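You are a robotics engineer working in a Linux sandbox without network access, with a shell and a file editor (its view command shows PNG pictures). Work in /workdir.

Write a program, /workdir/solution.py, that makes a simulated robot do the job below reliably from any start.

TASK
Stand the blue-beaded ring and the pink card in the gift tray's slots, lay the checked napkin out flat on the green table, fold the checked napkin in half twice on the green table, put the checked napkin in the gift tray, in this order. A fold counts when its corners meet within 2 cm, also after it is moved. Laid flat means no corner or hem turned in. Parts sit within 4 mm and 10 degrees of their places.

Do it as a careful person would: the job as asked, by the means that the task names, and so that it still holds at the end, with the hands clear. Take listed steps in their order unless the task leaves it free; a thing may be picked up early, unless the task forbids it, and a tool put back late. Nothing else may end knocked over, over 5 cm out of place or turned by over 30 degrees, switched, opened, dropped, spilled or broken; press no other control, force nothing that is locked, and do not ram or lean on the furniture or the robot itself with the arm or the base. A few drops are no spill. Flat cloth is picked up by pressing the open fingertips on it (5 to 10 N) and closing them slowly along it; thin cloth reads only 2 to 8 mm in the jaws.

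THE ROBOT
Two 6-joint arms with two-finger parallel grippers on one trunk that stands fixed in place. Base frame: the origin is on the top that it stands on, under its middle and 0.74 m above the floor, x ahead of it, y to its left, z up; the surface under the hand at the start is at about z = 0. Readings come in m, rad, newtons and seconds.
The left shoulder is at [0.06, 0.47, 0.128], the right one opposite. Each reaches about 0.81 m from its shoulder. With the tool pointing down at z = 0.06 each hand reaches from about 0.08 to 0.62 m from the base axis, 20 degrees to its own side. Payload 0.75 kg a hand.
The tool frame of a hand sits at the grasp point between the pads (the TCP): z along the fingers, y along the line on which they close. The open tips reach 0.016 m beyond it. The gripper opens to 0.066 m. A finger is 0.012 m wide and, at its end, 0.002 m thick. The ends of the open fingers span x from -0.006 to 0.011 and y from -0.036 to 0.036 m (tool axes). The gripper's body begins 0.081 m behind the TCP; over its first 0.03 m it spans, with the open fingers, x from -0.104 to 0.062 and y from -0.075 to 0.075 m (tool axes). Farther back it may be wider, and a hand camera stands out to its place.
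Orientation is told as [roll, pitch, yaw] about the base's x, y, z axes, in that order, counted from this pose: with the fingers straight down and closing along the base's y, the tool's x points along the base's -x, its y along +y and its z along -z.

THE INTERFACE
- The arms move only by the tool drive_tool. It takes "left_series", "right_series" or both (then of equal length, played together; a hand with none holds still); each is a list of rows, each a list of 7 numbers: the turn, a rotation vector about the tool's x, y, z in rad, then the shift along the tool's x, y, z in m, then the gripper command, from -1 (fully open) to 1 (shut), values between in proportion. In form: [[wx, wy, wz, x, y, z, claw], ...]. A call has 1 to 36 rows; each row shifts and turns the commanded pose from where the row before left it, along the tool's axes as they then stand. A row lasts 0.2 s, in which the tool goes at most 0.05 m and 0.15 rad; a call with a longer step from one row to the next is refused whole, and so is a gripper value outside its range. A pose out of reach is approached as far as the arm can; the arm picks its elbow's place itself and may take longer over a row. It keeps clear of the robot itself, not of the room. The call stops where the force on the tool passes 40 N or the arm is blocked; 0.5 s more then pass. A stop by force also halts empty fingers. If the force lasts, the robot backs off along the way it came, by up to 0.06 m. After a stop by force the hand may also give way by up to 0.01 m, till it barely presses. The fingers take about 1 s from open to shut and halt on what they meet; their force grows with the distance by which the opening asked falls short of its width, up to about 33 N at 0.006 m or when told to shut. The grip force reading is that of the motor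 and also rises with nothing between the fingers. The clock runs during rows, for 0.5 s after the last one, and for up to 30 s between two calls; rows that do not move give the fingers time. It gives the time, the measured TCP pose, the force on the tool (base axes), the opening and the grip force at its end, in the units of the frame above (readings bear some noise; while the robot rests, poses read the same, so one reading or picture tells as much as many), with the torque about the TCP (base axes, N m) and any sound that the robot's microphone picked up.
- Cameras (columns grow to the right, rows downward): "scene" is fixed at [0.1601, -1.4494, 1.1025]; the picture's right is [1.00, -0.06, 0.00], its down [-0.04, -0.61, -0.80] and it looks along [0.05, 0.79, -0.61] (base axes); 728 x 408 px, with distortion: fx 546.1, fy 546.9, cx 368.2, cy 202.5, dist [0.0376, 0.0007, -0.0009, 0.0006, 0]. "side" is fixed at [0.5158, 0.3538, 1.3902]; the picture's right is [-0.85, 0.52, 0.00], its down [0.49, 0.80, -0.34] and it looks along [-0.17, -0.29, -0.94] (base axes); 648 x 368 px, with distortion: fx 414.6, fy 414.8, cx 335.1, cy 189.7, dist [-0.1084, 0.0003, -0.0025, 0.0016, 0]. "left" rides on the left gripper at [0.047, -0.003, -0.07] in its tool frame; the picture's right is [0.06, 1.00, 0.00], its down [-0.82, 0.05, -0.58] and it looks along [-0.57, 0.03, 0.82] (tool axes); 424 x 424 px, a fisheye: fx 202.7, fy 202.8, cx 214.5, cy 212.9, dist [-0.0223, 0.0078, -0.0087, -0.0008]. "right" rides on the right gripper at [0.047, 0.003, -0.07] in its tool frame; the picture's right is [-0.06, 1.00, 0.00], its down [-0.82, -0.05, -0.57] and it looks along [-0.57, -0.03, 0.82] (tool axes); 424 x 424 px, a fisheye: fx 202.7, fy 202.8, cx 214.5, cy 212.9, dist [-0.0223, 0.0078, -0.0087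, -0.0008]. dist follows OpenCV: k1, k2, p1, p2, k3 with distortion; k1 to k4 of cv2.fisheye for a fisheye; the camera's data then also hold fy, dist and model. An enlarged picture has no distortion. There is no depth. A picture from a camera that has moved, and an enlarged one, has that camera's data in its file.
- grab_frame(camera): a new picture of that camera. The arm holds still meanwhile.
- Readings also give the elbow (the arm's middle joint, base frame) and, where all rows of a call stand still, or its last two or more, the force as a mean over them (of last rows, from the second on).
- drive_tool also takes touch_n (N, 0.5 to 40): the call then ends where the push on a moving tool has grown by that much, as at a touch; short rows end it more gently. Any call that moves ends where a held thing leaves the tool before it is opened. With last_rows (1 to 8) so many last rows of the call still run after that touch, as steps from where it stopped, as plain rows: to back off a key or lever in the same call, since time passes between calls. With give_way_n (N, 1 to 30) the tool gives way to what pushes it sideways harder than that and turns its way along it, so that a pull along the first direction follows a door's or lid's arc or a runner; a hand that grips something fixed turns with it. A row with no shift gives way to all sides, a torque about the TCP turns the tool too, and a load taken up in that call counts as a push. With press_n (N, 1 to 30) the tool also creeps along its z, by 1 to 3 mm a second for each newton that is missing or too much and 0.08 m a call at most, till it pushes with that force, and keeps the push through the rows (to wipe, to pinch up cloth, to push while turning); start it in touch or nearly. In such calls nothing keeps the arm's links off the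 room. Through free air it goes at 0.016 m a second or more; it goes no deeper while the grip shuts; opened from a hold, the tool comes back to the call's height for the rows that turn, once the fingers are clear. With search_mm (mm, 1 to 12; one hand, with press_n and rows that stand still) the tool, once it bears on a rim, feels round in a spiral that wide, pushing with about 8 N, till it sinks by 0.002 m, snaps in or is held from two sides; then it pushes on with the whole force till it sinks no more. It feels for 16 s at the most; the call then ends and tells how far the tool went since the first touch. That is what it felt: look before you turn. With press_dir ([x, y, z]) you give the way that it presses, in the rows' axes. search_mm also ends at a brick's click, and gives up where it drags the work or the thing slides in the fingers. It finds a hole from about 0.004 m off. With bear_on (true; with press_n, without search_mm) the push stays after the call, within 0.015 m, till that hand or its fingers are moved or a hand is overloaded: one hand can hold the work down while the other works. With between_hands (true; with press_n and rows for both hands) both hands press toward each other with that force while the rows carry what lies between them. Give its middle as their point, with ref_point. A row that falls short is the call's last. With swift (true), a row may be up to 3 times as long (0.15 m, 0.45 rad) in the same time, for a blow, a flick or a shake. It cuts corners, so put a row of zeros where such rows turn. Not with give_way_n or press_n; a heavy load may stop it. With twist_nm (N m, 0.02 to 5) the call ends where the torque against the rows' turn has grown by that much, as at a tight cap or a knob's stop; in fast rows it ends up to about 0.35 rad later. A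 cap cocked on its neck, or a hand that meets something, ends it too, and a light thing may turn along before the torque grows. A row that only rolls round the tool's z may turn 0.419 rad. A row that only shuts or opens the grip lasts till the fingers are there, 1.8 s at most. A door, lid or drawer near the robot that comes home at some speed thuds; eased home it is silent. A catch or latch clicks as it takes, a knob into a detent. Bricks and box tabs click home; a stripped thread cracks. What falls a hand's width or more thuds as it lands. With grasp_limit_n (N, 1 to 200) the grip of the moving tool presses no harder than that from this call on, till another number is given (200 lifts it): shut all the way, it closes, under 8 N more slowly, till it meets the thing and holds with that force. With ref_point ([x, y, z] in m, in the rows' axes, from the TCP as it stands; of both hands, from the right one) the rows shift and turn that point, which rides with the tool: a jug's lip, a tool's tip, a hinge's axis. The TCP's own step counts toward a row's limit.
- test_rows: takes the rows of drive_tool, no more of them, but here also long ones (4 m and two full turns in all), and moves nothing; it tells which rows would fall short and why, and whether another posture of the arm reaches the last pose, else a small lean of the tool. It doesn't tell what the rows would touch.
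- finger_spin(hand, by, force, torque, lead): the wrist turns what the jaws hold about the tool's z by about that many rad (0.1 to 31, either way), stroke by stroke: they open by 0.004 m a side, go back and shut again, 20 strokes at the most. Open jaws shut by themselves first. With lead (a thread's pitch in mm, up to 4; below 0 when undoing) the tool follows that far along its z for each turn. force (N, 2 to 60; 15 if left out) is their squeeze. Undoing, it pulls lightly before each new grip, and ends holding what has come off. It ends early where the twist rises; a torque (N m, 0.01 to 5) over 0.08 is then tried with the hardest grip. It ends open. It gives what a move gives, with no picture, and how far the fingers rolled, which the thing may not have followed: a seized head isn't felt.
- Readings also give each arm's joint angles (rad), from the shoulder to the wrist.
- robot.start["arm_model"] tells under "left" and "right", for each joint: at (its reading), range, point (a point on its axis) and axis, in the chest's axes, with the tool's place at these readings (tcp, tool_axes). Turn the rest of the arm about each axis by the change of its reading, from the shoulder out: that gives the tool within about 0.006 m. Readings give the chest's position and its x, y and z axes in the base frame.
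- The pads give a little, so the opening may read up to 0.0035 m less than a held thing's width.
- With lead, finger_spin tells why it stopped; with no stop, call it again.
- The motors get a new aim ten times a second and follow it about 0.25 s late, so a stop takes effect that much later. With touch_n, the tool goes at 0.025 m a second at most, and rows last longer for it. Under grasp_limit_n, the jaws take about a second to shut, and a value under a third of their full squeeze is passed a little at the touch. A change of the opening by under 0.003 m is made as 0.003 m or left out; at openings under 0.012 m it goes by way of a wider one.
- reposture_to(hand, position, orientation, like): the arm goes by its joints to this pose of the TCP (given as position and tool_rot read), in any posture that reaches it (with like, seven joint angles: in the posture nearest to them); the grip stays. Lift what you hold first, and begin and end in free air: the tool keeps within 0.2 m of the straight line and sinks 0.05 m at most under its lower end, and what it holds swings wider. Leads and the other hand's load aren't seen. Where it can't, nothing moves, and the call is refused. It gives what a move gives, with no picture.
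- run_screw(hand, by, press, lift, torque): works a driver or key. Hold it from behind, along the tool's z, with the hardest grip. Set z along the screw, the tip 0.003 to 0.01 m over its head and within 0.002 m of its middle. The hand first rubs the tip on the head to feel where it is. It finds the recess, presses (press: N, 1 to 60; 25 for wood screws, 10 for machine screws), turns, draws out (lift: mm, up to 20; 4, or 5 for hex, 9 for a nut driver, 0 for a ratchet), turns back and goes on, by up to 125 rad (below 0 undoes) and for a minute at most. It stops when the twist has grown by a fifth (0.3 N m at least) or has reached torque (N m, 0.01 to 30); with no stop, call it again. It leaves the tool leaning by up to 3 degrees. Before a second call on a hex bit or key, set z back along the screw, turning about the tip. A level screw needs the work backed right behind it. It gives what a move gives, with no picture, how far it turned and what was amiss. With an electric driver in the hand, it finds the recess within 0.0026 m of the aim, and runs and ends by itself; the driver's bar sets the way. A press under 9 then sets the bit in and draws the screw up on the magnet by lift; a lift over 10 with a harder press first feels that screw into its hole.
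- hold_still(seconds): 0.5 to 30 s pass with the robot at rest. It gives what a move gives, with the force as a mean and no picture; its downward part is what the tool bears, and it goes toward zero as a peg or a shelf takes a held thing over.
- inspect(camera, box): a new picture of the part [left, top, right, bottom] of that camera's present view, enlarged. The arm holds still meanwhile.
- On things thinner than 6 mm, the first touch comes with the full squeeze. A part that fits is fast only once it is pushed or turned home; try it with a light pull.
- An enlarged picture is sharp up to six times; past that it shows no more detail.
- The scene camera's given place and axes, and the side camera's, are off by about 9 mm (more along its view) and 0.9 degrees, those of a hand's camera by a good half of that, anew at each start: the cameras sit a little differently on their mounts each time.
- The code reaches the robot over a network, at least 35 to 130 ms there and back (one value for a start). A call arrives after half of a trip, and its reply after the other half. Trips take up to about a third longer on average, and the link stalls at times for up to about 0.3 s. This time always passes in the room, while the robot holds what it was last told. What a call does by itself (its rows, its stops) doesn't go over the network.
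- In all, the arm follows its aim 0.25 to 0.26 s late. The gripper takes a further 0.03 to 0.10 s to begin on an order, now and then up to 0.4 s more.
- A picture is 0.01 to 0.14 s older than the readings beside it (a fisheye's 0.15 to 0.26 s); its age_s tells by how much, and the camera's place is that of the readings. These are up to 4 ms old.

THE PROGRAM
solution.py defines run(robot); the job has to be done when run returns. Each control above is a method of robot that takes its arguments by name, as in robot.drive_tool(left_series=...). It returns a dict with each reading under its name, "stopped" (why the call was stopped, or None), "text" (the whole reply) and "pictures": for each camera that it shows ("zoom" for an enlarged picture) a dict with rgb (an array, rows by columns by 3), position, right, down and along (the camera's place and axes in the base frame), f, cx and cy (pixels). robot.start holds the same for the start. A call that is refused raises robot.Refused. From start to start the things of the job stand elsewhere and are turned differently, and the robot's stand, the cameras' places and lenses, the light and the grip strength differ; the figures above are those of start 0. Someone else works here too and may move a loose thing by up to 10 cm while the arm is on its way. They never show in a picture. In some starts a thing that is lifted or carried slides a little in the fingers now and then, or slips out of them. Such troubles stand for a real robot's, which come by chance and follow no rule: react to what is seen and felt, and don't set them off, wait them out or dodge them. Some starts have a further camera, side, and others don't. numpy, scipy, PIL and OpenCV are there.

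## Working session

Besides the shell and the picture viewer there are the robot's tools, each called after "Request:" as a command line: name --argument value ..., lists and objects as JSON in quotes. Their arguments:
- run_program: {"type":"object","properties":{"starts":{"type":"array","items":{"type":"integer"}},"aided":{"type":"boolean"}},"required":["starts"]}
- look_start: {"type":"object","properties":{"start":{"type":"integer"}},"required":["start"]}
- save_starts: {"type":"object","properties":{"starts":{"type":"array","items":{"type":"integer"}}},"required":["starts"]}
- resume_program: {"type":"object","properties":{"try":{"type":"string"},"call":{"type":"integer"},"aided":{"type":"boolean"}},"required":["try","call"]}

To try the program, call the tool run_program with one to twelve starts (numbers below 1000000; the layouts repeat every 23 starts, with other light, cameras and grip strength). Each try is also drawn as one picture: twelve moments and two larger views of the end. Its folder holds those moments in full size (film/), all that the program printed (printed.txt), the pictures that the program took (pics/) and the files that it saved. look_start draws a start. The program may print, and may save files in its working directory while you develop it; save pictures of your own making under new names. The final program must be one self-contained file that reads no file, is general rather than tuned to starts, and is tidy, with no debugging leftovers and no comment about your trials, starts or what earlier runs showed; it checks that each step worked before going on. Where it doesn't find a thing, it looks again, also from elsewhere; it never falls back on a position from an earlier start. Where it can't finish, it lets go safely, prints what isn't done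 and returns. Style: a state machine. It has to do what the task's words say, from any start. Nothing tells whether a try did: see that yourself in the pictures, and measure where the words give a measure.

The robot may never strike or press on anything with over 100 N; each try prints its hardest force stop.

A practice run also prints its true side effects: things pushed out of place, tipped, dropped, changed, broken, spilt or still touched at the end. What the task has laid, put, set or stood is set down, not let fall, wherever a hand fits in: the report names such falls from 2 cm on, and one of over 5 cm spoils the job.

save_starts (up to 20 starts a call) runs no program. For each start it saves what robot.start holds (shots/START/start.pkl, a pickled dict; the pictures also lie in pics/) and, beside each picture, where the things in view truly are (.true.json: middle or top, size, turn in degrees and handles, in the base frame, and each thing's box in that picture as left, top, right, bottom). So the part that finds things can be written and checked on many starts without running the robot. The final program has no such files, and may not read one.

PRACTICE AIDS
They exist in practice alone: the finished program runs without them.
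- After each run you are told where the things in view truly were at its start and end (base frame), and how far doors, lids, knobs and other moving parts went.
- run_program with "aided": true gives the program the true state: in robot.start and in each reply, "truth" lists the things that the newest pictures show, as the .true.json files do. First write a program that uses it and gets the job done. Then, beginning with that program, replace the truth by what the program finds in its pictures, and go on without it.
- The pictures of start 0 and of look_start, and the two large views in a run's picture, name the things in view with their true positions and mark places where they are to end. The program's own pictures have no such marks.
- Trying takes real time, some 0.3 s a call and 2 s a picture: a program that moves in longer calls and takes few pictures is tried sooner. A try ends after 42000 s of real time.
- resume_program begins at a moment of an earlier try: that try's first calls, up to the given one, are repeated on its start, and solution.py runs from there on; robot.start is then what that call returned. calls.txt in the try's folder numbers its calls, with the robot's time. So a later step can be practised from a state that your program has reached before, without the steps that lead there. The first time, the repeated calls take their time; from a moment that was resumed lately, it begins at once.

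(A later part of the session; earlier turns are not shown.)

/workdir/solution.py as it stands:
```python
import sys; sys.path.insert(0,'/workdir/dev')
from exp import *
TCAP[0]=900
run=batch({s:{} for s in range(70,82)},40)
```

```bash
cd /workdir; for r in 059 060 061 063 064 065 066 067 068 069 070 071; do echo "=== $r"; sed -n 3,9p runs/${r}_start6/solution.py | cut -c1-200; tail -n 14 runs/${r}_start6/out.txt | cut -c1-200; done 2>&1 | head -300; ls bak
```

```text
=== 059
@guarded
def run(robot):
    d,b,job=old_job(robot,'/workdir/runs/012_start6/fold0.pkl',1,X)
    if type(robot).__name__!='Fake': gated(d,job,6,gate=False)
    i_job.folds_of=lambda top: job.folds
    i_job.STATES['flatten']=State(0,'inspect_napkin'); Job.finish=lambda s:None
    for s in('second_fold','stow_napkin'): i_job.STATES[s]=State(1,None)
 168 NAP area 0.0295 dev 7 sides [164 175 170 177] folds (2, None) | open 0.26 top 24 worst 23 [386  91   6] [365  87   1] [382  85   1] [388  90   1]
168 t264 == place_napkin
 175 slid [303 -31   5] 0.0658 | [228  36   1] [232  52   1] [228  58   1] [227  56   5]
176 t278 == inspect_napkin
 179 NAP area 0.0298 dev 7 sides [176 165 175 175] folds (2, None) | open 0.25 top 27 worst 22 [225  54   4] [227  34   1] [230  50   1] [226  56   1]
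179 t282 == stow_napkin
  tray [ 0.3299 -0.3301 -0.0067] 0.8359375
 190 cloth taken [302 -78   4] 0.0056 | [228  41   1] [231  58   1] [227  64   1] [225  59   7]
 191 pinch [[-0.4, -1.4, -3.3]] [0.0056] [0.0024]
 193 cloth drawn [ 305 -375   17] 0.0024 | [ 220 -247    6] [ 223 -232    6] [ 222 -231    7] [ 217 -245    9]
198 t313 == inspect_napkin
 201 NAP area 0.0276 dev 6 sides [166 146 174 181] folds (None, 2) | open 0.25 top 39 worst 16 [ 217 -244    9] [ 222 -231    7] [ 223 -231    6] [ 220 -247    6]
201 t317 == block_back
END 317 calls 201 ring [127 292  38] y159 t0 card [236 428  38] y-68 t2 stand [237 429  13] y-68 t0 block [210 275  15] y-90 t0 open 0.25 top 39 worst 16 [ 217 -244    9] [ 222 -231    7] [ 223 -231  
=== 060
@guarded
def run(robot):
    d,b,job=old_job(robot,'/workdir/runs/012_start6/fold0.pkl',0,X)
    gated(d,job,3,gate=False); job.visits['flatten']=1
    i_job.STATES['flatten']=State(4,'inspect_napkin'); Job.finish=lambda s:None
    for s in('first_fold',): i_job.STATES[s]=State(0,None)
    hems=TopView.hems
     hang 3:[ 403 -167   94] 2:[ 438 -129  416] 1:[444 125 396] 0:[392 172  97]
 165 laid open 0.84 top 24 2:[ 230 -127    5] 3:[ 492 -145    1] 0:[463 198   1] 1:[225 141   1]
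 171 cloth opened [215 150   5] 0.0462 [ 213 -146    5] 0.0452 | [455 181   1] [229 156   5] [ 226 -169    1] [ 486 -156    1]
173 t272 == inspect_napkin
 176 NAP area 0.1015 dev 4 sides [351 298 340 285] folds (None, None) | open 0.84 top 17 cuts [5 3 2 4]
      2:[ 210 -179    2] 3:[ 468 -169    1] 0:[447 171   1] 1:[210 152   5]
176 t275 == flatten
 176 hem 2.63L [ 455 -139] [432 141]
 183 pinch [[-1.9, -0.4, -2.5], [-0.1, -0.8, -2.1]] [0.0019, 0.0019] [0.0019, 0.0019]
 186 span 0.235 -> 0.252 [0.0019, 0.002]
     hang 2:[ 384 -167  100] 3:[ 434 -111  393] 0:[449 115 407] 1:[395 165 101]
 190 laid open 0.82 top 26 3:[ 209 -111    2] 2:[ 463 -188    9] 1:[476 155   5] 0:[234 139   2]
 195 cloth opened [216 145   4] 0.0461 [ 213 -148    5] 0.0462 | [233 174   1] [477 156   5] [ 462 -184    9] [ 207 -115    1]
END 311 calls 197 ring [127 292  38] y159 t0 card [236 428  38] y-68 t2 stand [237 429  13] y-68 t0 block [210 275  15] y-90 t0 open 0.83 top 23
=== 061
@guarded
def run(robot):
    d,b,job=old_job(robot,'/workdir/runs/012_start6/fold0.pkl',0,X)
    gated(d,job,3,gate=False); job.visits['flatten']=1
    i_job.STATES['flatten']=State(3,'inspect_napkin'); Job.finish=lambda s:None
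    for s in('first_fold','turn_out_corner'): i_job.STATES[s]=State(0,None)
    i_job.folds_of=lambda q: None
152 t235 == inspect_napkin
 155 NAP area 0.1186 dev 5 sides [344 343 341 348] folds (0, 0) | open 0.99 top 12 cuts [5 2 6 6]
      2:[ 198 -185    1] 3:[ 544 -196    2] 0:[555 138   1] 1:[211 157   1]
155 t238 == flatten
 155 hem 2.38L [ 210 -157] [218 115]
 162 pinch [[-0.8, -0.1, -0.3], [-0.4, -1.3, -1.4]] [0.0019, 0.0019] [0.0019, 0.0019]
 166 span 0.226 -> 0.253 [0.002, 0.0019]
     hang 2:[ 407 -126  400] 3:[ 440 -133  121] 0:[445 197 159] 1:[438 135 393]
 170 laid open 0.86 top 32 2:[ 202 -128    5] 3:[ 531 -128    4] 0:[484 205   1] 1:[219 149   1]
 175 cloth opened [211 147   4] 0.0457 [ 211 -150    4] 0.0462 | [484 205   1] [208 182   1] [ 200 -166    1] [ 531 -128    4]
177 t276 == inspect_napkin
 180 NAP area 0.1117 dev 5 sides [342 346 347 303] folds (None, None) | open 0.94 top 27 cuts [ 1 10  5  4]
      2:[ 184 -162    1] 3:[ 528 -130    4] 0:[484 205   1] 1:[176 173   1]
END 278 calls 180 ring [127 292  38] y159 t0 card [236 428  38] y-68 t2 stand [237 429  13] y-68 t0 block [210 275  15] y-90 t0 open 0.94 top 27
=== 063
@guarded
def run(robot):
    d,b,job=old_job(robot,'/workdir/runs/012_start6/fold0.pkl',1,X)
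    L,R=b.arms
    top=i_job.see_napkin(b,np.array([0.305,0,0])); C=top.quad().corners
    near=lambda p:C[np.argmin(norm(C-p))]
    cl,cr,sl,sr=near([0.4,0.17,0]),near([0.4,-0.17,0]),near([0.2,0.17,0]),near([0.2,-0.17,0])
[391 171   2] [ 396 -174    2] [220 176   2] [ 226 -169    2] | [390 161   4] [390 168   1] [ 386 -174    1] [ 393 -173    3]
tunnel [('[342 154   4]', 0.0422, np.float64(-0.14))] [369 164   2] [369 170   1] [ 386 -174    1] [ 393 -173    3]
in ['[4 3 2]'] [388 163   4] [388 168   2] [ 386 -174    1] [ 393 -173    4]
shut 0.0019 [386 156  23] [382 162  25] [ 386 -174    1] [ 393 -173    4]
up 0.0019 [340 139  76] [384 154  71] [382 159  70] [ 387 -171    1] [ 393 -171    5]
free [392 165   2] [390 171   1] [ 387 -171    1] [ 393 -171    5]
tunnel [('[245 161   4]', 0.0299, np.float64(-0.16))] [394 165   4] [395 169   1] [ 387 -171    1] [ 393 -171    5]
FAIL IndexError('list index out of range') shovel_pose:22<enter:24<run:14
=== 064
@guarded
def run(robot):
    d,b,job=old_job(robot,'/workdir/runs/012_start6/fold0.pkl',1,X)
    L,R=b.arms
    for x,roll,F,tw in((0.372,0.95,4,0),(0.372,0.95,12,0),(0.372,0.7,8,0),(0.372,0.95,8,0.25)):
        C=corners(d); y=C[:2,1].max()+0.002
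        direct(d,b,L,np.array([C[:2,0].mean()-0.02,y,0]),-Y,roll,F,twist=tw)
dir roll 0.95 F 4 twist 0.00 low z 4.3 at [377 159   4] [391 158   4] [390 160   1] | shut 0.0014 [382 145  33] [381 135  24]
   !! 143 ['stopped in row 4 (left hand): the force on the tool passed its limit at 49 N (the readings are from after the stop); the commanded pose is now the measured one']
FAIL Stopped('stopped in row 4 (left hand): the force on the tool passed its limit at 49 N (the readings are from after the stop); the commanded pose is now the measured one') play:110<run:129<follow:
=== 065
@guarded
def run(robot):
    d,b,job=old_job(robot,'/workdir/runs/012_start6/fold0.pkl',1,X)
    L,R=b.arms; log0=HOOK[0]
    def log(tag,*a):
        if tag=='page': print(tag,*a)
        if tag=='cloth' and d.truth:
124 t193 == inspect_napkin
 127 NAP area 0.0593 dev 3 sides [345 170 346 173] folds 1 | open 0.50 top 16 pairs 7 8 [ 393 -173    3] [ 386 -174    1] [390 161   4] [390 168   1] cuts [4 1 5 8]
127 t195 == place_napkin
 135 slid [425 110   5] 0.0479 [274 -50   5] 0.0474 | [518  90   4] [523  95   1] [ 294 -153    1] [ 297 -157    4]
136 t210 == inspect_napkin
 139 NAP area 0.0584 dev 5 sides [174 339 168 342] folds 1 | open 0.50 top 16 pairs 6 8 [ 297 -157    4] [ 293 -153    1] [518  90   4] [524  94   1] cuts [1 5 7 1]
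[465 153   2] [235 -98   2]
page -0.4 -0.2 1
  147 arched [461 150  33] 0.066 [412  92   6] 0.0389 | [506 100   4] [510 107   1] [ 293 -152    1] [ 298 -157    5]
  150 entered [442 128  32] 0.066 [412  92   6] 0.0389 | [505  99   7] [508 109   3] [ 293 -152    1] [ 298 -157    5]
  153 clasped [448 136  29] 0.0031 [412  92   6] 0.0389 | [503 102  17] [502 117  13] [ 293 -152    1] [ 298 -157    5]
   !! 154 ["right hand out of reach, approached as far as the arm can: row 1 (row 1: the arm can't take that pose from this posture; short by 0.0 m and 0.052 rad)"]
FAIL Stopped('a row fell short') play:110<grip:214<clasp_hem:506<fold_over:525<run:18
=== 066
@guarded
def run(robot):
    d,b,job=at_view(robot,'/workdir/runs/065_start6/v/139_top.pkl',1,heading(-0.78),'/workdir/runs/012_start6/fold0.pkl')
    L,R=b.arms; log0=HOOK[0]
    def log(tag,*a):
        if tag=='page': print(tag,*a)
        if tag=='cloth' and d.truth:
[ 1.0582  0.8475  1.0556 -0.2385  0.6613  0.3687] [ 1.0596  0.8472  1.0617 -0.2328  0.6505  0.3562]
   !! 152 ['every row is in reach']
every row is in reach
   !! 153 ['every row is in reach']
every row is in reach
[ 1.0582  0.8475  1.0556 -0.2385  0.6613  0.3687] [ 1.0596  0.8472  1.0617 -0.2328  0.6505  0.3562]
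  158 aloft [347  28 148] 0.0024 [ 340 -438  243] 0.0644 | [417 -26 150] [386  70 125] [ 293 -152    1] [ 297 -155    6]
  160 turned [250 -76  17] 0.0027 [ 339 -439  243] 0.0644 | [ 276 -118    5] [268 -36   9] [ 294 -153    1] [ 298 -156    6]
  162 opened [248 -78  19] 0.0658 [ 339 -439  243] 0.0644 | [ 276 -119    4] [271 -33   6] [ 294 -153    1] [ 298 -156    6]
  164 free [252 -77 101] 0.0658 [ 338 -439  243] 0.0644 | [ 276 -119    4] [272 -29   7] [ 294 -153    1] [ 298 -156    6]
  171 tapped [329  10  85] 0.0658 [ 338 -439  244] 0.0644 | [ 277 -119    4] [272 -28   6] [ 295 -152    1] [ 299 -155    6]
 174 NAP area 0.0304 dev 2 sides [171 173 178 176] folds 2 | open 0.26 top 27 cuts [9 1 7 3]
  175 end [290 106 304] 0.0658 [ 293 -176  300] 0.0644 | [ 277 -119    4] [272 -28   6] [ 295 -152    1] [ 299 -155    6]
END 263 calls 175 ring [127 292  38] y159 t0 card [236 428  38] y-68 t2 stand [237 429  13] y-68 t0 block [210 275  15] y-90 t0 open 0.26 top 27
=== 067
@guarded
def run(robot):
    d,b,job=at_view(robot,'/workdir/runs/065_start6/v/139_top.pkl',1,heading(-0.78),'/workdir/runs/012_start6/fold0.pkl')
    L,R=b.arms; log0=HOOK[0]
    def log(tag,*a):
        if tag=='page': print(tag,*a)
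        if tag=='cloth' and d.truth:
[498 123   2] [ 268 -128    2]
page -0.4 -0.4 1
  146 arched [494 119  33] 0.066 [444  62   6] 0.0389 | [517  83   3] [522  84   1] [ 298 -152    1] [ 301 -156    3]
  148 entered [476  99  33] 0.066 [444  62   6] 0.0389 | [515  84   5] [517  89   6] [ 298 -152    1] [ 301 -156    3]
  150 clasped [482 106  30] 0.0024 [444  62   6] 0.0389 | [516  80  25] [515  83  23] [ 298 -152    1] [ 301 -156    3]
   !! 151 ["right hand out of reach, approached as far as the arm can: row 1 (row 1: the arm can't take that pose from this posture; short by 0.0 m and 0.052 rad)"]
  157 aloft [380  -3 148] 0.0024 [ 340 -441  242] 0.0643 | [410 -35 151] [412 -29 153] [ 297 -152    1] [ 301 -156    4]
  159 turned [ 280 -110   15] 0.0026 [ 340 -441  242] 0.0643 | [ 299 -151   11] [ 307 -142   31] [ 296 -153    1] [ 299 -159    1]
  161 opened [ 279 -113   19] 0.0658 [ 339 -441  242] 0.0643 | [ 299 -153    3] [ 304 -151    7] [ 296 -153    1] [ 298 -159    1]
FAIL NoWay("the hands can't be raised") withdraw:141<run:15
=== 068
@guarded
def run(robot):
    d,b,job=at_view(robot,'/workdir/runs/065_start6/v/139_top.pkl',1,heading(-0.78),'/workdir/runs/012_start6/fold0.pkl')
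    L,R=b.arms; log0=HOOK[0]
    def log(tag,*a):
        if tag=='page': print(tag,*a)
        if tag=='cloth' and d.truth:
[481 138   2] [ 251 -113    2]
page -0.4 -0.4 1
  153 k5 [414  68  93] 0.0014 [ 339 -439  243] 0.0638 | [464  38 103] [524  97  12] [ 293 -153    1] [ 297 -157    4]
  155 k6 [363  13 154] 0.0014 [ 339 -439  243] 0.0638 | [399 -32 161] [518  77  19] [ 293 -153    1] [ 297 -157    4]
  157 k7 [319 -36  97] 0.0014 [ 339 -439  243] 0.0638 | [350 -81 100] [498  36   1] [ 293 -153    1] [ 297 -157    4]
  159 k8 [284 -71  44] 0.0014 [ 339 -439  243] 0.0638 | [ 312 -119   37] [491   7   1] [ 293 -153    1] [ 297 -157    4]
  161 k9 [262 -95  17] 0.0014 [ 339 -439  243] 0.0638 | [ 293 -145   15] [473 -34   1] [ 292 -153    1] [ 293 -158    2]
  163 opened [262 -97  21] 0.066 [ 338 -439  243] 0.0638 | [ 295 -145    3] [473 -34   1] [ 292 -153    1] [ 293 -158    1]
  165 free [261 -96 103] 0.066 [ 338 -439  243] 0.0638 | [ 295 -145    3] [473 -34   1] [ 292 -153    1] [ 293 -158    1]
 168 NAP area 0.0382 dev 14 sides [165 275 228 164] folds None | open 0.33 top 31 cuts [ 4  1 41  3]
END 254 calls 168 ring [127 292  38] y159 t0 card [236 428  38] y-68 t2 stand [237 429  13] y-68 t0 block [210 275  15] y-90 t0 open 0.33 top 31
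=== 069
@guarded
def run(robot):
    d,b,job=at_view(robot,'/workdir/runs/065_start6/v/139_top.pkl',1,heading(-0.78),'/workdir/runs/012_start6/fold0.pkl')
    L,R=b.arms; HOOK[0]=lambda *a:None
    far,near=job.top.across(heading(-2.35)); u=unit(far-near); v=np.cross(Z,u)
    eye=Pose(at_height(near+0.02*v-0.045*u,0.02),rot(0.3*u)@attitude(bearing(u),0.65)); b.travel({L:L.solve(eye),R:R.parked})
    for side,inset,force,w in((0.022,0.08,8,0.04),(0.022,0.06,14,0.036),(0.022,0.04,14,0.036),(0.0,0.06,14,0.036),(0.045,0.06,14,0.036),(0.022,0.06,5,0.036),(0.022,0.06,14,0.026),(0.022,0.025,14,0.036
0.022 0.08 8 0.04 0.0391 [426  78   6] [513  84   3] [518  88   1]
0.022 0.06 14 0.036 0.0359 [436  90   6] [503  94   2] [508  97   1]
0.022 0.04 14 0.036 0.0355 [454 105   7] [503  95   2] [507  99   1]
0.0 0.06 14 0.036 0.0348 [422 106   6] [507  94   4] [511  99   1]
0.045 0.06 14 0.036 0.0347 [457  73   6] [510  77  20] [509  86   6]
0.022 0.06 5 0.036 0.036 [439  95   6] [510  92   2] [512  93   1]
0.022 0.06 14 0.026 0.0269 [437  90   6] [506  82   8] [508  84   4]
0.022 0.025 14 0.036 0.0352 [462 116   7] [519  77   9] [523  78   2]
=== 070
@guarded
def run(robot):
    d,b,job=at_view(robot,'/workdir/runs/065_start6/v/139_top.pkl',1,heading(-0.78),'/workdir/runs/012_start6/fold0.pkl')
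    L,R=b.arms; log0=HOOK[0]
    def log(tag,*a):
        if tag=='page': print(tag,*a)
        if tag=='cloth' and d.truth:
[525  94   2] [ 299 -158    2]
page -0.4 -0.4 1
  146 arched [485 125  32] 0.0655 [448  79   6] 0.0364 | [511  87   3] [516  89   1] [ 293 -153    1] [ 297 -157    4]
  148 entered [457 114  33] 0.0658 [449  80   7] 0.0364 | [511  88   3] [514  96   1] [ 293 -153    1] [ 297 -157    4]
  150 clasped [461 123  27] 0.0015 [449  80   7] 0.0364 | [510  96  10] [516  93   1] [ 293 -153    1] [ 297 -157    4]
  156 k6 [412  66  91] 0.0015 [ 339 -439  243] 0.0597 | [464  41  98] [521  93   2] [ 293 -153    1] [ 297 -157    5]
  158 k7 [361  11 151] 0.0015 [ 339 -439  243] 0.0597 | [413 -16 159] [518  95  10] [ 293 -153    1] [ 297 -157    5]
  160 k8 [318 -36  94] 0.0015 [ 338 -439  243] 0.0597 | [361 -74 100] [497  30   1] [ 293 -153    1] [ 297 -157    5]
  162 k9 [284 -73  41] 0.0015 [ 338 -439  243] 0.0597 | [ 315 -119   38] [492   6   1] [ 293 -153    1] [ 297 -157    4]
  169 end [293 104 301] 0.066 [ 291 -178  299] 0.0656 | [ 301 -147    3] [473 -34   1] [ 293 -153    1] [ 296 -158    1]
END 254 calls 169 ring [127 292  38] y159 t0 card [236 428  38] y-68 t2 stand [237 429  13] y-68 t0 block [210 275  15] y-90 t0 open 0.33 top 31
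=== 071
@guarded
def run(robot):
    d,b,job=at_view(robot,'/workdir/runs/065_start6/v/139_top.pkl',1,heading(-0.78),'/workdir/runs/012_start6/fold0.pkl')
    L,R=b.arms; HOOK[0]=lambda *a:None
    far,near=job.top.across(heading(-2.35)); u=unit(far-near); v=np.cross(Z,u); end=near-0.085*v
    eye=Pose(at_height(near-0.035*v-0.045*u,0.02),rot(0.3*u)@attitude(bearing(u),0.65)); b.travel({L:L.solve(eye),R:R.parked})
    for inner,inset,force,w,up in((0.07,0.06,8,0.036,0),(0.07,0.04,8,0.036,0),(0.055,0.05,8,0.03,0),(0.07,0.05,8,0.02,0),(0.055,0.05,8,0.0,0.02),(0.045,0.05,8,0.0,0.025)):
0.07 0.06 8 0.036 0.0364 [395 130   7] [512  97   4] [517 102   1] [ 293 -153    1] [ 297 -157    4]
0.07 0.04 8 0.036 0.036 [411 146   7] [519  85   4] [525  89   1] [ 292 -153    1] [ 295 -158    4]
0.055 0.05 8 0.03 0.0287 [395 146   7] [521  80   4] [527  83   1] [ 292 -153    1] [ 295 -158    4]
0.07 0.05 8 0.02 0.0197 [409 133   7] [522  88   4] [528  90   1] [ 288 -151    1] [ 292 -155    5]
0.055 0.05 8 0.0 0.0024 [409 135  17] [532  77   4] [538  80   1] [ 284 -148    1] [ 287 -152    5]
0.045 0.05 8 0.0 0.0017 [403 141  21] [534  74   4] [540  75   1] [ 283 -147    1] [ 287 -152    5]
src_072
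src_076
src_086
src_087
src_090
testbed_solution.py
```

```bash
cd /workdir; sed -n '/^class Page/,/^def folds_of/p' bak/src_086/g_cloth.py | head -150; for r in 079 080 081 082 083 084 085 086 087 088 089; do echo "=== $r"; grep -v "^ *[0-9]* t[0-9]* ==" runs/${r}_start61/out.txt | head -n 16 | cut -c1-190; done 2>&1 | head -220
```

```text
class Page:
    """One end of the halved napkin, to be turned over onto the other one.

    The left hand pinches the spine's corner and raises it. The right hand puts a finger under the hem, sweeps
    it to the open corner and clasps both layers there. A hand's place tells how far it is from its corner along
    the way, toward the other corner, and up."""

    PIN, RAISED = (0.038, 0.013, TOUCH), (0.066, 0.031, 0.06)                   # places of the left hand
    SWEEP = [(0.002, 0.01, 0.047), (0.002, 0.085, 0.007), (0.034, 0.085, 0.007), (0.022, 0.035, 0.007)]     # of the lower finger
    # Places of both hands in the turn, each with the rolls that it may have.
    TURN = [((0.078, 0.018, 0.07, (0, 0.2)), (0.065, 0.03, 0.07, (0.5, 0.3, 0.7))),
            ((0.112, 0.013, 0.095, (0, 0.2)), (0.107, 0.03, 0.102, (0, 0.2, 0.4))),
            ((0.16, 0.01, 0.108, (0, 0.2)), (0.16, 0.03, 0.118, (0, 0.2))),
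            ((0.229, 0.007, 0.089, (0, 0.2)), (0.237, 0.028, 0.097, (0, 0.2))),
            ((0.26, 0.005, 0.05, (0, 0.2)), (0.271, 0.026, 0.056, (0, -0.1, 0.1, 0.2))),
            ((0.272, 0.005, 0.013, (0, 0.1, 0.2)), (0.284, 0.026, 0.017, (-0.2, -0.1, 0, 0.1)))]

    def __init__(self, body, corners, facing):
        self.body, self.way, (left, right) = body, np.cross(Z, facing), body.arms
        self.ends = {arm: [corners[np.argmax(corners @ (end * self.way - arm.side * facing))] for end in (-1, 1)]
                     for arm in body.arms}
        with left.supposing(0.0), right.supposing(OPEN):
            self.pin, self.raised, self.sweep, self.turn = self.plan()

    def plan(self):
        """The left hand's poses at its pinch and raised, the right hand's in its sweep, and the joint angles of the turn."""
        body, (left, right) = self.body, self.body.arms
        askew = np.repeat(np.arange(0, 0.8, 0.15), 2)
        entries = [self.scooping(rolled(rot(turn * Z) @ self.way, SCOOP, 0, sense), self.SWEEP[2])
                   for turn, sense in zip(askew, itertools.cycle((1, -1)))]
        for _, first in compatible(body, {left: self.choices(left, (*self.RAISED, [V.get('tilt', 0.06)]), left.goal, (1, -1)),
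                                          right: body.ranked(right, entries, askew)})[:10]:
            pin = Pose(self.point(left, self.PIN), first[left].pose.R)
            sweep = [self.scooping(first[right].pose.R, place) for place in self.SWEEP]
            try:
                body.plan({left: [shifted(pin, -FOLD_BITE / 2 * self.way)]}, {left: first[left].q}, skip=["arms"])
                swept = body.plan({right: sweep}, {right: first[right].q}, skip=["arms"])[right][-1]
                with right.supposing(0.0):
                    return pin, first[left].pose, sweep, self.onward({left: first[left].q, right: swept})
            except NoWay:
                continue
        raise NoWay("the napkin can't be folded where it lies")

    def point(self, arm, place):
        (corner, goal), (along, inset, z) = self.ends[arm], place
        way, inward = unit(goal - corner), unit(self.ends[self.body.other(arm)][0] - corner)
        return at_height((corner if along < SIDE / 2 else goal - SIDE * way) + along * way + inset * inward, z)

    def scooping(self, R, place):
        """The right hand's pose that has its lower fingertip at a place."""
        return Pose(self.point(self.body.right, place) + OPEN / 2 * R[:, 1] * np.sign(R[2, 1]), R)

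    def choices(self, arm, stop, before, senses):
        """Poses of a hand at a stop, the easiest ones from the joint angles before."""
        *place, rolls = stop
        ways = list(itertools.product(range(len(rolls)), np.arange(0, 0.8, 0.15), senses))
        poses = [Pose(self.point(arm, place), rolled(self.way, rolls[k], arm.side * skew, sense)) for k, skew, sense in ways]
        choices = [choice._replace(cost=choice.cost + 0.3 * norm(choice.q - before))
                   for choice in self.body.ranked(arm, poses, [0.3 * way[0] for way in ways])]
        return sorted(choices, key=lambda choice: choice.cost)[:10]

    def onward(self, postures):
        """Joint angles for the turn, from these on; at its end there is room for a stroke ahead."""
        body, rows = self.body, {arm: [] for arm in postures}
        senses = {arm: [-np.sign(arm.pose_at(q).R[:, 1] @ self.way)] for arm, q in postures.items()}
        for stops in self.TURN:
            for _, choices in compatible(body, {arm: self.choices(arm, stop, postures[arm], senses[arm])
                                                for arm, stop in zip(body.arms, stops)})[:20]:
                try:
                    plans = body.plan({arm: [choice.pose] for arm, choice in choices.items()}, postures, 0.015)
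                    if stops is self.TURN[-1]:
                        body.plan({arm: [shifted(choice.pose, (V.get('open', 0.03) / 2 + V.get('stroke', 0.02)) * self.way)] for arm, choice in choices.items()},
                                  {arm: plan[-1] for arm, plan in plans.items()})
                    break
                except NoWay:
                    continue
            else:
                raise NoWay("the hands can't turn the napkin over")
            postures = {arm: plan[-1] for arm, plan in plans.items()}
            rows = {arm: rows[arm] + plan for arm, plan in plans.items()}
        return rows

    def raise_spine(self):
        body, left = self.body, self.body.left
        nip(body, {left: self.pin}, FOLD_BITE, {left: -self.way})
        LOG('lifted', [left])
        if left.gap > V.get('both', 0.002):
            left.push = np.zeros(3)
            body.move({left: self.raised}, step=0.008, free=False)
            LOG('cloth', 'pinched')
        if left.gap <= V.get('both', 0.002):
            self.drop_spine()
            raise Trouble("the pinch of the spine missed a layer")

    def drop_spine(self):
        """Put the spine's corner back; the finger that pushed it up strokes it out."""
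        body, left = self.body, self.body.left
        body.move({left: self.pin}, step=0.01, free=False)
        body.bear_down([left], 4)
        work_jaws(body, {left: -self.way}, FOLD_BITE)
        withdraw(body, [left])

    def clasp_hem(self):
        body, right, last = self.body, self.body.right, self.sweep[-1]
        body.travel({right: right.solve(self.sweep[0])}, widths={right: OPEN})
        body.move({right: self.sweep[1]}, step=0.015, rest=1)
        LOG('cloth', 'arched')
        body.follow({right: self.sweep[2:]}, step=0.01, rest=1, free=False)
        LOG('cloth', 'swept')
        body.play({right: [(right.solve(shifted(last, -0.005 * t * self.way), right.goal), (1 - t) * OPEN)
                           for t in np.r_[1:8, 7, 7] / 7]}, free=False)
        LOG('cloth', 'clasped')
        if right.gap <= TWO_LAYERS:
            body.grip({right: OPEN}, pace=0.01)
            body.follow({right: [self.scooping(last.R, (-0.01, 0.035, 0.009)), self.sweep[0]]}, step=0.012, free=False)
            body.travel({right: right.parked})
            self.drop_spine()
            raise Trouble("the clasp of the hem missed a layer")

    def turn_over(self):
        """The rear fingers stay put as the jaws open, and then stroke the hem over."""
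        body = self.body
        body.run(self.turn, rest=1, free=False)
        LOG('cloth', 'turned')
        work_jaws(body, {arm: arm.aim.R[:, 1] * np.sign(arm.aim.R[:, 1] @ self.way) for arm in body.arms}, V.get('open', 0.03))
        LOG('cloth', 'opened')
        body.move({arm: shifted(arm.aim, V.get('stroke', 0.02) * self.way) for arm in body.arms}, step=0.008, free=False)
        LOG('cloth', 'stroked')
        withdraw(body, body.arms)


def fold_second(body, corners, facing):
    """Fold the halved napkin, whose open edge faces a way."""
    page = Page(body, corners, facing)
    LOG('page', [[(round(float(np.arcsin(p.R[:, 2] @ page.way)), 1), round(float(p.R[:, 2] @ facing), 1)) for p in map(a.pose_at, page.turn[a][::5])] for a in body.arms])
    page.raise_spine()
    page.clasp_hem()
    page.turn_over()


def folds_of(quad):
=== 079
variant {}
  page 1.54 [[(0.0, 0.4), (0.0, 0.4), (-0.0, 0.6), (-0.0, 0.6), (-0.0, 0.6), (-0.0, 0.6)], [(0.9, 0.0), (0.5, -0.1), (0.0, -0.6), (0.0, -0.6), (0.0, -0.6), (-0.1, -0.7)]]
 302 pinch [[0.4, 0.3, 0.4]] [0.0025] [0.0025]
 303 cloth pinched [228  11  19] 0.0025 | [ 546 -114    6] [ 205 -147    1] [ 204 -146    1] [ 547 -111    3]
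 307 cloth arched [263 -12  68] 0.0025 [221 -70  28] 0.0501 | [ 546 -114    6] [ 205 -139   11] [ 204 -138    1] [ 547 -111    3]
 309 cloth entered [264 -12  68] 0.0025 [271 -65  28] 0.0501 | [ 546 -114    6] [ 228 -118   14] [ 205 -136    1] [ 547 -111    3]
 311 cloth swept [264 -12  69] 0.0025 [ 250 -116   26] 0.0501 | [ 546 -114    6] [ 223 -118   17] [ 209 -149   18] [ 547 -111    3]
 313 cloth clasped [264 -12  68] 0.0025 [ 245 -117   27] 0.0020 | [ 546 -114    6] [ 229 -115   36] [ 217 -146   41] [ 547 -111    3]
 315 cloth apex [370  25 118] 0.0025 [ 383 -107  131] 0.0018 | [ 546 -113    6] [ 383 -112  145] [ 383 -133  156] [ 547 -111    3]
 317 cloth turned [500  38  12] 0.0027 [531 -87  17] 0.0018 | [ 549 -113   10] [533 -94  30] [ 537 -116   36] [ 553 -111    1]
 319 cloth opened [513  42   8] 0.0296 [546 -87  11] 0.0300 | [ 551 -117    8] [556 -82   9] [ 566 -109   12] [ 554 -115    1]
 321 cloth stroked [533  46   8] 0.0296 [566 -85  10] 0.0300 | [ 554 -118    4] [559 -80   3] [ 571 -108    6] [ 556 -115    2]
 325 NAP area 0.0299 dev 3 sides [178 181 177 159] folds 2 | open 0.25 top 26 worst 37 [559 -81   6] [ 554 -118    5] [ 570 -109    5] [ 556 -115    3] cuts [ 6  6 14  1]
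at 325
=== 080
variant {'more': 0.012, 'up': 0.06, 'inw': 0.018, 'deep': 0.022}
  page 1.16 [[(0.0, 0.4), (0.0, 0.4), (-0.0, 0.6), (-0.0, 0.6), (-0.0, 0.6), (-0.0, 0.6)], [(0.9, 0.0), (0.5, -0.1), (0.0, -0.6), (0.0, -0.6), (0.0, -0.6), (-0.1, -0.7)]]
 302 pinch [[0.6, 0.7, 0.1]] [0.0025] [0.0025]
 303 cloth pinched [228  12  20] 0.0025 | [ 545 -114    6] [ 204 -146    2] [ 204 -145    1] [ 547 -111    3]
 307 cloth arched [262  -4  59] 0.0025 [223 -71  34] 0.0660 | [ 545 -114    6] [ 206 -142   10] [ 204 -140    1] [ 547 -111    3]
 309 cloth entered [262  -4  59] 0.0025 [256 -66  35] 0.0660 | [ 545 -114    6] [ 206 -142   10] [ 204 -140    1] [ 547 -111    3]
 311 cloth swept [263  -4  59] 0.0025 [ 252 -116   32] 0.0660 | [ 545 -114    6] [ 208 -145   19] [ 208 -147   17] [ 547 -111    3]
 313 cloth clasped [263  -4  59] 0.0025 [ 247 -116   34] 0.0020 | [ 545 -114    6] [ 223 -145   49] [ 220 -145   45] [ 547 -111    3]
 315 cloth apex [370  25 119] 0.0025 [ 383 -107  130] 0.0020 | [ 546 -114    6] [ 386 -134  154] [ 384 -131  151] [ 547 -111    3]
 317 cloth turned [499  39  11] 0.0029 [521 -88  16] 0.0020 | [559 -97  11] [ 525 -116   37] [ 523 -115   33] [562 -94   3]
 319 cloth opened [513  42   8] 0.0303 [536 -88  10] 0.0302 | [ 566 -107    3] [ 552 -105   37] [ 549 -108   34] [ 566 -105    1]
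 321 cloth stroked [534  46   9] 0.0304 [556 -86  11] 0.0302 | [ 565 -109    6] [ 571 -112    7] [ 562 -114    9] [ 566 -107    2]
 325 NAP area 0.0320 dev 4 sides [178 180 182 176] folds 2 | open 0.27 top 24 worst 11 [ 562 -114    9] [ 571 -112    7] [ 565 -109    6] [ 566 -107    2] cuts [7 5 6 8]
at 325
=== 081
variant {'more': 0.012, 'up': 0.06, 'inw': 0.012, 'fw': 0.018, 'deep': 0.022, 'pin': 0.03, 'side': 0.028, 'diag': 0.75, 'entry': 0.075}
  page 1.21 [[(-0.4, 0.4), (-0.3, 0.6), (-0.2, 0.7), (0.0, 0.7), (0.0, 0.7), (-0.0, 0.6)], [(0.9, 0.0), (0.5, -0.1), (-0.0, -0.3), (-0.0, -0.4), (-0.0, -0.4), (-0.1, -0.7)]]
 302 pinch [[-0.3, -0.6, 3.0]] [0.0017] [0.0016]
 303 cloth pinched [223  -5  20] 0.0016 | [ 545 -116    5] [ 209 -153    2] [ 208 -152    1] [ 547 -113    3]
 307 cloth arched [244 -17  61] 0.0016 [224 -80  34] 0.0660 | [ 545 -116    5] [ 206 -150    2] [ 206 -149    1] [ 547 -113    3]
 309 cloth entered [244 -17  61] 0.0016 [256 -76  34] 0.0660 | [ 545 -116    5] [ 218 -140    4] [ 207 -149    1] [ 547 -113    3]
 311 cloth swept [244 -16  61] 0.0016 [ 252 -114   34] 0.0659 | [ 545 -115    6] [ 242 -165    4] [ 209 -158    1] [ 547 -112    3]
 313 cloth clasped [244 -16  62] 0.0016 [ 246 -117   34] 0.0000 | [ 545 -115    6] [ 216 -158    1] [ 208 -156    1] [ 547 -112    3]
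 315 cloth apex [372  11 117] 0.0016 [ 384 -108  132] 0.0000 | [ 545 -116    6] [320 -94  12] [316 -96   3] [ 546 -113    3]
 317 cloth turned [508  25  10] 0.0016 [521 -90  13] 0.0000 | [ 545 -121    6] [ 493 -136    3] [ 497 -133    5] [ 548 -118    3]
 319 cloth opened [522  27   9] 0.0303 [536 -89  11] 0.0302 | [ 547 -121    6] [ 493 -135    4] [ 498 -132    6] [ 549 -119    2]
 321 cloth stroked [542  30  10] 0.0304 [556 -85  11] 0.0302 | [ 547 -124    6] [ 494 -134    4] [ 498 -131    8] [ 550 -122    3]
 325 NAP area 0.0345 dev 8 sides [194 182 187 182] folds None | open 0.30 top 20 worst 58 [ 498 -131    8] [ 547 -124    6] [ 493 -134    5] [ 550 -122    3] cuts [ 7 12  3  7]
at 325
=== 082
  page 1.4939211664674987 [[(0.0, 0.4), (0.0, 0.4), (-0.0, 0.6), (-0.0, 0.6), (-0.0, 0.6), (-0.0, 0.6), (-0.0, 0.6)], [(0.9, 0.0), (0.5, -0.1), (0.0, -0.6), (0.0, -0.6), (0.0, -0.6), (0.0, -
 303 cloth pinched [257  -5  56] 0.0000 | [ 544 -114    6] [ 205 -149    1] [ 203 -147    1] [ 546 -111    3]
second_fold: a pinch came up empty
   at clasp:507<fold_second:543<second_fold:219
 308 NAP area 0.0606 dev 5 sides [174 348 174 348] folds 1 | open 0.51 top 13 pairs 3 5 [ 205 -149    1] [ 203 -147    1] [ 544 -114    6] [ 546 -111    3] cuts [10  6  6  4]
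  page 1.5468884866984052 [[(0.0, 0.4), (-0.0, 0.6), (-0.0, 0.6), (-0.0, 0.6), (-0.0, 0.6), (-0.0, 0.6), (-0.0, 0.6)], [(0.9, 0.0), (0.5, -0.0), (0.0, -0.6), (0.0, -0.6), (0.0, -0.6), (0.0, 
 316 cloth pinched [255  -1  56] 0.0023 | [ 541 -110    5] [ 200 -134   11] [ 200 -141    1] [ 543 -108    3]
 320 cloth arched [257  -3  62] 0.0023 [217 -66  33] 0.0660 | [ 541 -110    5] [ 201 -134   14] [ 200 -140    2] [ 543 -108    3]
 322 cloth swept [257  -3  63] 0.0023 [ 242 -112   34] 0.0660 | [ 541 -110    5] [ 202 -136   18] [ 202 -145   15] [ 543 -108    3]
 324 cloth clasped [258  -4  64] 0.0023 [ 238 -114   34] 0.0021 | [ 541 -110    5] [ 216 -139   50] [ 216 -144   45] [ 543 -108    3]
second_fold: no way through [[0.26, 0.0, 0.06], [0.25, -0.11, 0.04]]
   at plan:138<follow:146<turn_over:531<fold_second:546<second_fold:219
 329 NAP area 0.0558 dev 31 sides [179 358 203 250] folds None | open 0.51 top 10 pairs 1 3 [ 205 -154    1] [ 204 -153    1] [ 541 -110    5] [ 543 -108    3] cuts [11  4 13  5]
Not done: lay the napkin out flat; fold the napkin twice; put the napkin in the tray.
END 545 calls 330 ring [ 454 -270   51] y90 t0 card [ 454 -390   43] y90 t0 stand [256 443  13] y-50 t0 block [123 290  15] y-74 t0 open 0.51 top 10 pairs 1 3 [ 205 -154    1] [ 204 -153    
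=== 083
  page [[(0.0, 0.4), (-0.0, 0.5), (0.0, 0.6), (0.0, 0.6), (0.0, 0.6), (0.0, 0.6)], [(0.8, -0.0), (0.3, -0.3), (-0.0, -0.6), (0.0, -0.6), (0.0, -0.6), (0.0, -0.6)]]
 304 cloth pinched [257  -5  57] 0.0016 | [ 543 -115    5] [ 201 -137    4] [ 199 -137    1] [ 545 -112    3]
 307 cloth arched [259  -6  60] 0.0016 [223 -70  35] 0.0660 | [ 543 -115    5] [ 200 -133    2] [ 199 -135    1] [ 545 -112    3]
 309 cloth swept [259  -6  61] 0.0016 [ 252 -115   33] 0.0660 | [ 543 -115    5] [ 208 -148   17] [ 202 -147    2] [ 545 -112    3]
 311 cloth clasped [259  -7  62] 0.0016 [ 246 -117   34] 0.0017 | [ 543 -115    5] [ 221 -148   45] [ 202 -144    1] [ 545 -112    3]
second_fold: the clasp of the hem missed a layer
   at fold_second:552<second_fold:219
 322 NAP area 0.0590 dev 10 sides [168 350 178 335] folds None | open 0.49 top 25 pairs 1 4 [ 202 -142    1] [ 201 -142    1] [ 543 -115    5] [ 545 -112    3] cuts [11  8  6  5]
Not done: lay the napkin out flat; fold the napkin twice; put the napkin in the tray.
END 526 calls 323 ring [ 454 -270   51] y90 t0 card [ 454 -390   43] y90 t0 stand [256 443  13] y-50 t0 block [123 290  15] y-74 t0 open 0.49 top 25 pairs 1 4 [ 202 -142    1] [ 201 -142    
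=== 084
{'tilt': 0.06}
  page [[(0.0, 0.4), (-0.0, 0.5), (0.0, 0.6), (0.0, 0.6), (0.0, 0.6), (0.0, 0.6)], [(0.8, -0.0), (0.3, -0.3), (-0.0, -0.6), (0.0, -0.6), (0.0, -0.6), (0.0, -0.6)]]
 301 pinch [[-0.2, 0.3, 0.7]] [0.0025] [0.0025]
 303 cloth pinched [258  -4  57] 0.0025 | [ 538 -111    6] [ 198 -127   19] [ 199 -130   14] [ 542 -109    3]
 306 cloth arched [259  -5  61] 0.0025 [224 -69  35] 0.0660 | [ 538 -111    6] [ 199 -115    2] [ 200 -123    1] [ 542 -109    3]
 308 cloth swept [259  -5  61] 0.0025 [ 252 -115   33] 0.0660 | [ 538 -111    6] [ 201 -127   26] [ 203 -133   24] [ 542 -109    3]
 310 cloth clasped [260  -6  63] 0.0025 [ 246 -116   34] 0.0021 | [ 538 -111    6] [ 216 -131   56] [ 216 -132   51] [ 542 -109    3]
 312 cloth turned [497  39  13] 0.0025 [523 -87  20] 0.0021 | [ 542 -108    7] [ 527 -104   48] [ 525 -102   43] [ 546 -105    3]
 314 cloth opened [514  42  11] 0.0300 [538 -88  11] 0.0304 | [ 541 -109    6] [563 -80  37] [559 -83  35] [ 545 -107    2]
 316 cloth stroked [528  44  10] 0.0300 [553 -86  12] 0.0304 | [ 542 -110    3] [570 -93  24] [565 -96  22] [ 545 -107    1]
 320 NAP area 0.0329 dev 2 sides [181 187 174 191] folds None | open 0.28 top 23 worst 34 [570 -98   8] [ 575 -102    4] [ 542 -110    2] [ 545 -107    1] cuts [ 7  4  5 24]
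Not done: lay the napkin out flat; fold the napkin twice; put the napkin in the tray.
END 522 calls 321 ring [ 454 -270   51] y90 t0 card [ 454 -390   43] y90 t0 stand [256 443  13] y-50 t0 block [123 290  15] y-74 t0 open 0.28 top 23 worst 34 [570 -98   8] [ 575 -102    4] [
=== 085
{}
  page [[(0.0, 0.4), (-0.0, 0.5), (0.0, 0.6), (0.0, 0.6), (0.0, 0.6), (0.0, 0.6)], [(0.8, -0.0), (0.3, -0.3), (-0.0, -0.6), (0.0, -0.6), (0.0, -0.5), (-0.1, -0.5)]]
 301 pinch [[-0.6, -0.4, 0.6]] [0.002] [0.002]
second_fold: the pinch of the spine missed a layer
   at raise_spine:515<fold_second:558<second_fold:219
 310 NAP area 0.0591 dev 5 sides [171 351 177 332] folds 1 | open 0.50 top 26 pairs 6 19 [ 191 -126    1] [ 196 -144    1] [ 534 -111    6] [ 539 -108    4] cuts [ 9 14  5  6]
  page [[(0.0, 0.4), (-0.0, 0.5), (0.0, 0.6), (0.0, 0.6), (0.0, 0.6), (0.0, 0.6)], [(0.8, -0.1), (0.3, -0.3), (0.0, -0.5), (0.0, -0.6), (0.0, -0.5), (-0.1, -0.4)]]
 315 pinch [[-0.2, 0.5, 0.7]] [0.0022] [0.0022]
 317 cloth pinched [259  -3  56] 0.0020 | [ 533 -111    6] [ 195 -107    4] [ 194 -127    1] [ 539 -108    3]
second_fold: the pinch of the spine missed a layer
   at raise_spine:515<fold_second:558<second_fold:219
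 326 NAP area 0.0585 dev 7 sides [173 354 176 324] folds None | open 0.49 top 26 pairs 7 7 [ 191 -127    1] [ 194 -133    1] [ 533 -111    6] [ 539 -108    3] cuts [11 17  7  4]
Not done: lay the napkin out flat; fold the napkin twice; put the napkin in the tray.
END 526 calls 327 ring [ 454 -270   51] y90 t0 card [ 454 -390   43] y90 t0 stand [256 443  13] y-50 t0 block [123 290  15] y-74 t0 open 0.49 top 26 pairs 7 7 [ 191 -127    1] [ 194 -133    
=== 086
{'open': 0.046, 'stroke': 0.025}
  page [[(0.0, 0.4), (-0.0, 0.5), (0.0, 0.6), (0.0, 0.6), (0.0, 0.6), (-0.0, 0.5)], [(0.8, -0.0), (0.3, -0.3), (-0.0, -0.6), (0.0, -0.6), (0.0, -0.5), (-0.1, -0.6)]]
 301 pinch [[-0.8, 0.4, 0.6]] [0.0055] [0.0055]
 303 cloth pinched [258  -4  56] 0.0018 | [ 548 -116    5] [ 209 -136    2] [ 207 -142    1] [ 549 -114    3]
second_fold: the pinch of the spine missed a layer
   at raise_spine:515<fold_second:558<second_fold:219
 313 NAP area 0.0590 dev 4 sides [173 351 176 327] folds None | open 0.49 top 25 pairs 3 3 [ 208 -148    1] [ 207 -145    1] [ 548 -116    5] [ 549 -114    3] cuts [ 7 10  5  4]
Not done: lay the napkin out flat; fold the napkin twice; put the napkin in the tray.
END 507 calls 314 ring [ 454 -270   51] y90 t0 card [ 454 -390   43] y90 t0 stand [256 443  13] y-50 t0 block [123 290  15] y-74 t0 open 0.49 top 25 pairs 3 3 [ 208 -148    1] [ 207 -145    
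=== 087
{}
  page [(-0.2, 0.1, -1.0), (-0.2, 0.5, -1.0), (0.8, -0.5, 0.5), (-0.0, -0.5, 0.1)]
 303 pinch [[-0.7, -0.1, -0.3]] [0.0021] [0.0021]
 304 cloth pinched [236 -18  53] 0.0021 | [ 540 -107    6] [ 201 -123    2] [ 205 -154    1] [ 543 -105    4]
 308 cloth swept [236 -17  53] 0.0021 [241 -64  34] 0.0660 | [ 540 -107    6] [ 203 -122    9] [ 205 -152    1] [ 543 -105    4]
 310 cloth clasped [237 -17  53] 0.0021 [242 -64  34] 0.0022 | [ 540 -107    6] [ 213 -120   25] [ 205 -147    9] [ 543 -105    4]
 314 cloth alone [242 -63  35] 0.0022 | [ 540 -107    6] [ 214 -121   28] [ 205 -146   11] [ 543 -105    4]
 316 cloth apex [360 -51 119] 0.0022 | [ 540 -107    6] [ 345 -120  119] [ 317 -116  101] [ 543 -105    4]
 318 cloth turned [495 -36  16] 0.0022 | [ 540 -107    7] [530 -95  17] [ 532 -113   17] [ 543 -105    3]
 320 cloth opened [510 -33  16] 0.0303 | [ 540 -107    6] [533 -97   5] [ 533 -115    3] [ 543 -106    3]
 322 cloth stroked [525 -30  16] 0.0303 | [ 540 -107    6] [534 -98   5] [ 533 -115    2] [ 543 -106    3]
 326 NAP area 0.0311 dev 1 sides [178 172 183 173] folds 2 | open 0.27 top 25 worst 17 [ 540 -107    6] [533 -98   5] [ 543 -106    3] [ 533 -115    2] cuts [ 5  3 11  3]
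 333 slid [306 -32   6] 0.0660 | [387  53   6] [376  48   5] [393  44   2] [385  56   3]
 337 NAP area 0.0315 dev 2 sides [178 177 173 182] folds 2 | open 0.26 top 25 worst 18 [384  53   6] [374  47   5] [383  56   3] [391  44   2] cuts [ 4  4  2 11]
  tray [ 0.3343 -0.3309  0.0036] 0.671875
 348 cloth taken [305 -80   5] 0.0070 | [404  44   5] [400  35   4] [416  18   1] [403  47   3]
=== 088
{}
  page [[-0.2, -0.1, -1.0, -1.0], [-0.1, -0.6, -0.8, -1.0], [0.7, 0.5, -0.5, 0.5]]
 303 cloth nipped [218 -10   5] 0.0022 | [ 549 -117    6] [ 214 -158    1] [ 211 -153    1] [ 550 -114    3]
 304 pinch [[-0.7, 0.5, -0.2]] [0.0022] [0.0022]
 305 cloth pinched [241 -28  48] 0.0022 | [ 550 -117    6] [ 213 -158    1] [ 211 -153    1] [ 550 -114    3]
 310 cloth clasped [241 -27  49] 0.0022 [242 -75  33] 0.0020 | [ 550 -117    6] [ 215 -144   11] [ 213 -140   11] [ 550 -114    3]
 314 cloth alone [242 -73  33] 0.0020 | [ 550 -117    6] [ 215 -142   11] [ 213 -138   11] [ 550 -114    3]
 316 cloth turned [495 -42  18] 0.0020 | [ 552 -114    5] [ 528 -107   33] [ 480 -112   31] [ 553 -112    3]
 319 cloth stroked [525 -40  11] 0.0302 | [ 553 -114    6] [ 542 -111    5] [ 540 -108    8] [ 553 -112    3]
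 323 NAP area 0.0311 dev 1 sides [177 175 175 178] folds 2 | open 0.27 top 17 worst 14 [ 540 -108    8] [ 553 -114    6] [ 542 -111    5] [ 553 -112    3] cuts [6 3 5 3]
 330 slid [306  27   7] 0.0659 | [392 110   6] [388  99   6] [384  99   9] [390 111   3]
 334 NAP area 0.0310 dev 3 sides [178 178 173 173] folds 2 | open 0.26 top 18 worst 16 [384  99   9] [392 110   6] [388  99   6] [390 112   3] cuts [2 4 3 4]
  tray [ 0.333  -0.3309  0.0044] 0.6171875
  page [[0.1, -0.2, -1.0, 0.0], [0.6, -0.2, -0.8, 0.1], [-0.1, 0.8, -0.6, -1.0]]
 345 cloth nipped [249 -34   5] 0.0088 | [394 122   6] [391 111   5] [388 110   9] [391 123   3]
 346 pinch [[-1.2, 0.3, 0.6]] [0.0088] [0.0016]
=== 089
{'more': 0.016}
  page [[-0.2, -0.1, -1.0, -1.0], [-0.1, -0.6, -0.8, -1.0], [0.7, 0.5, -0.5, 0.5]]
 303 cloth nipped [219 -11   7] 0.0078 | [ 550 -117    6] [ 215 -160    1] [ 213 -155    1] [ 551 -114    4]
 304 pinch [[-1.5, 0.6, -0.3]] [0.0078] [0.0023]
 305 cloth pinched [241 -28  47] 0.0023 | [ 550 -115    6] [ 213 -152    3] [ 212 -156    1] [ 551 -113    4]
 310 cloth clasped [241 -27  48] 0.0023 [243 -75  33] 0.0022 | [ 550 -115    6] [ 216 -148   13] [ 213 -153   12] [ 551 -113    4]
 314 cloth alone [243 -73  34] 0.0022 | [ 550 -115    6] [ 216 -142    6] [ 213 -147    3] [ 551 -113    4]
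 316 cloth turned [510 -40  15] 0.0022 | [ 552 -115    7] [ 501 -115   31] [ 486 -118   25] [ 552 -113    3]
 319 cloth stroked [541 -37  14] 0.0303 | [ 552 -115    6] [ 553 -112    8] [ 550 -115   18] [ 552 -113    3]
 323 NAP area 0.0310 dev 1 sides [176 176 177 174] folds 2 | open 0.26 top 18 worst 15 [ 550 -115   18] [ 553 -112    8] [ 552 -115    6] [ 552 -113    3] cuts [6 3 7 3]
 330 slid [307  26   6] 0.0659 | [389 111   6] [386 113   8] [388 108  18] [387 112   3]
 334 NAP area 0.0308 dev 2 sides [174 176 175 176] folds 2 | open 0.27 top 19 worst 16 [387 109  19] [385 113   9] [388 112   6] [386 112   3] cuts [3 3 4 7]
  tray [ 0.3343 -0.3312  0.003 ] 0.6640625
  page [[0.1, -0.2, -1.0, 0.0], [0.6, -0.2, -0.8, 0.1], [-0.1, 0.8, -0.6, -1.0]]
 344 cloth nipped [249 -32   5] 0.0083 | [390 121   6] [387 123   8] [389 118  18] [388 122   3]
   !! 345 ['stopped in row 4 (left hand): the held thing left the tool; the commanded pose is now the measured one']
```

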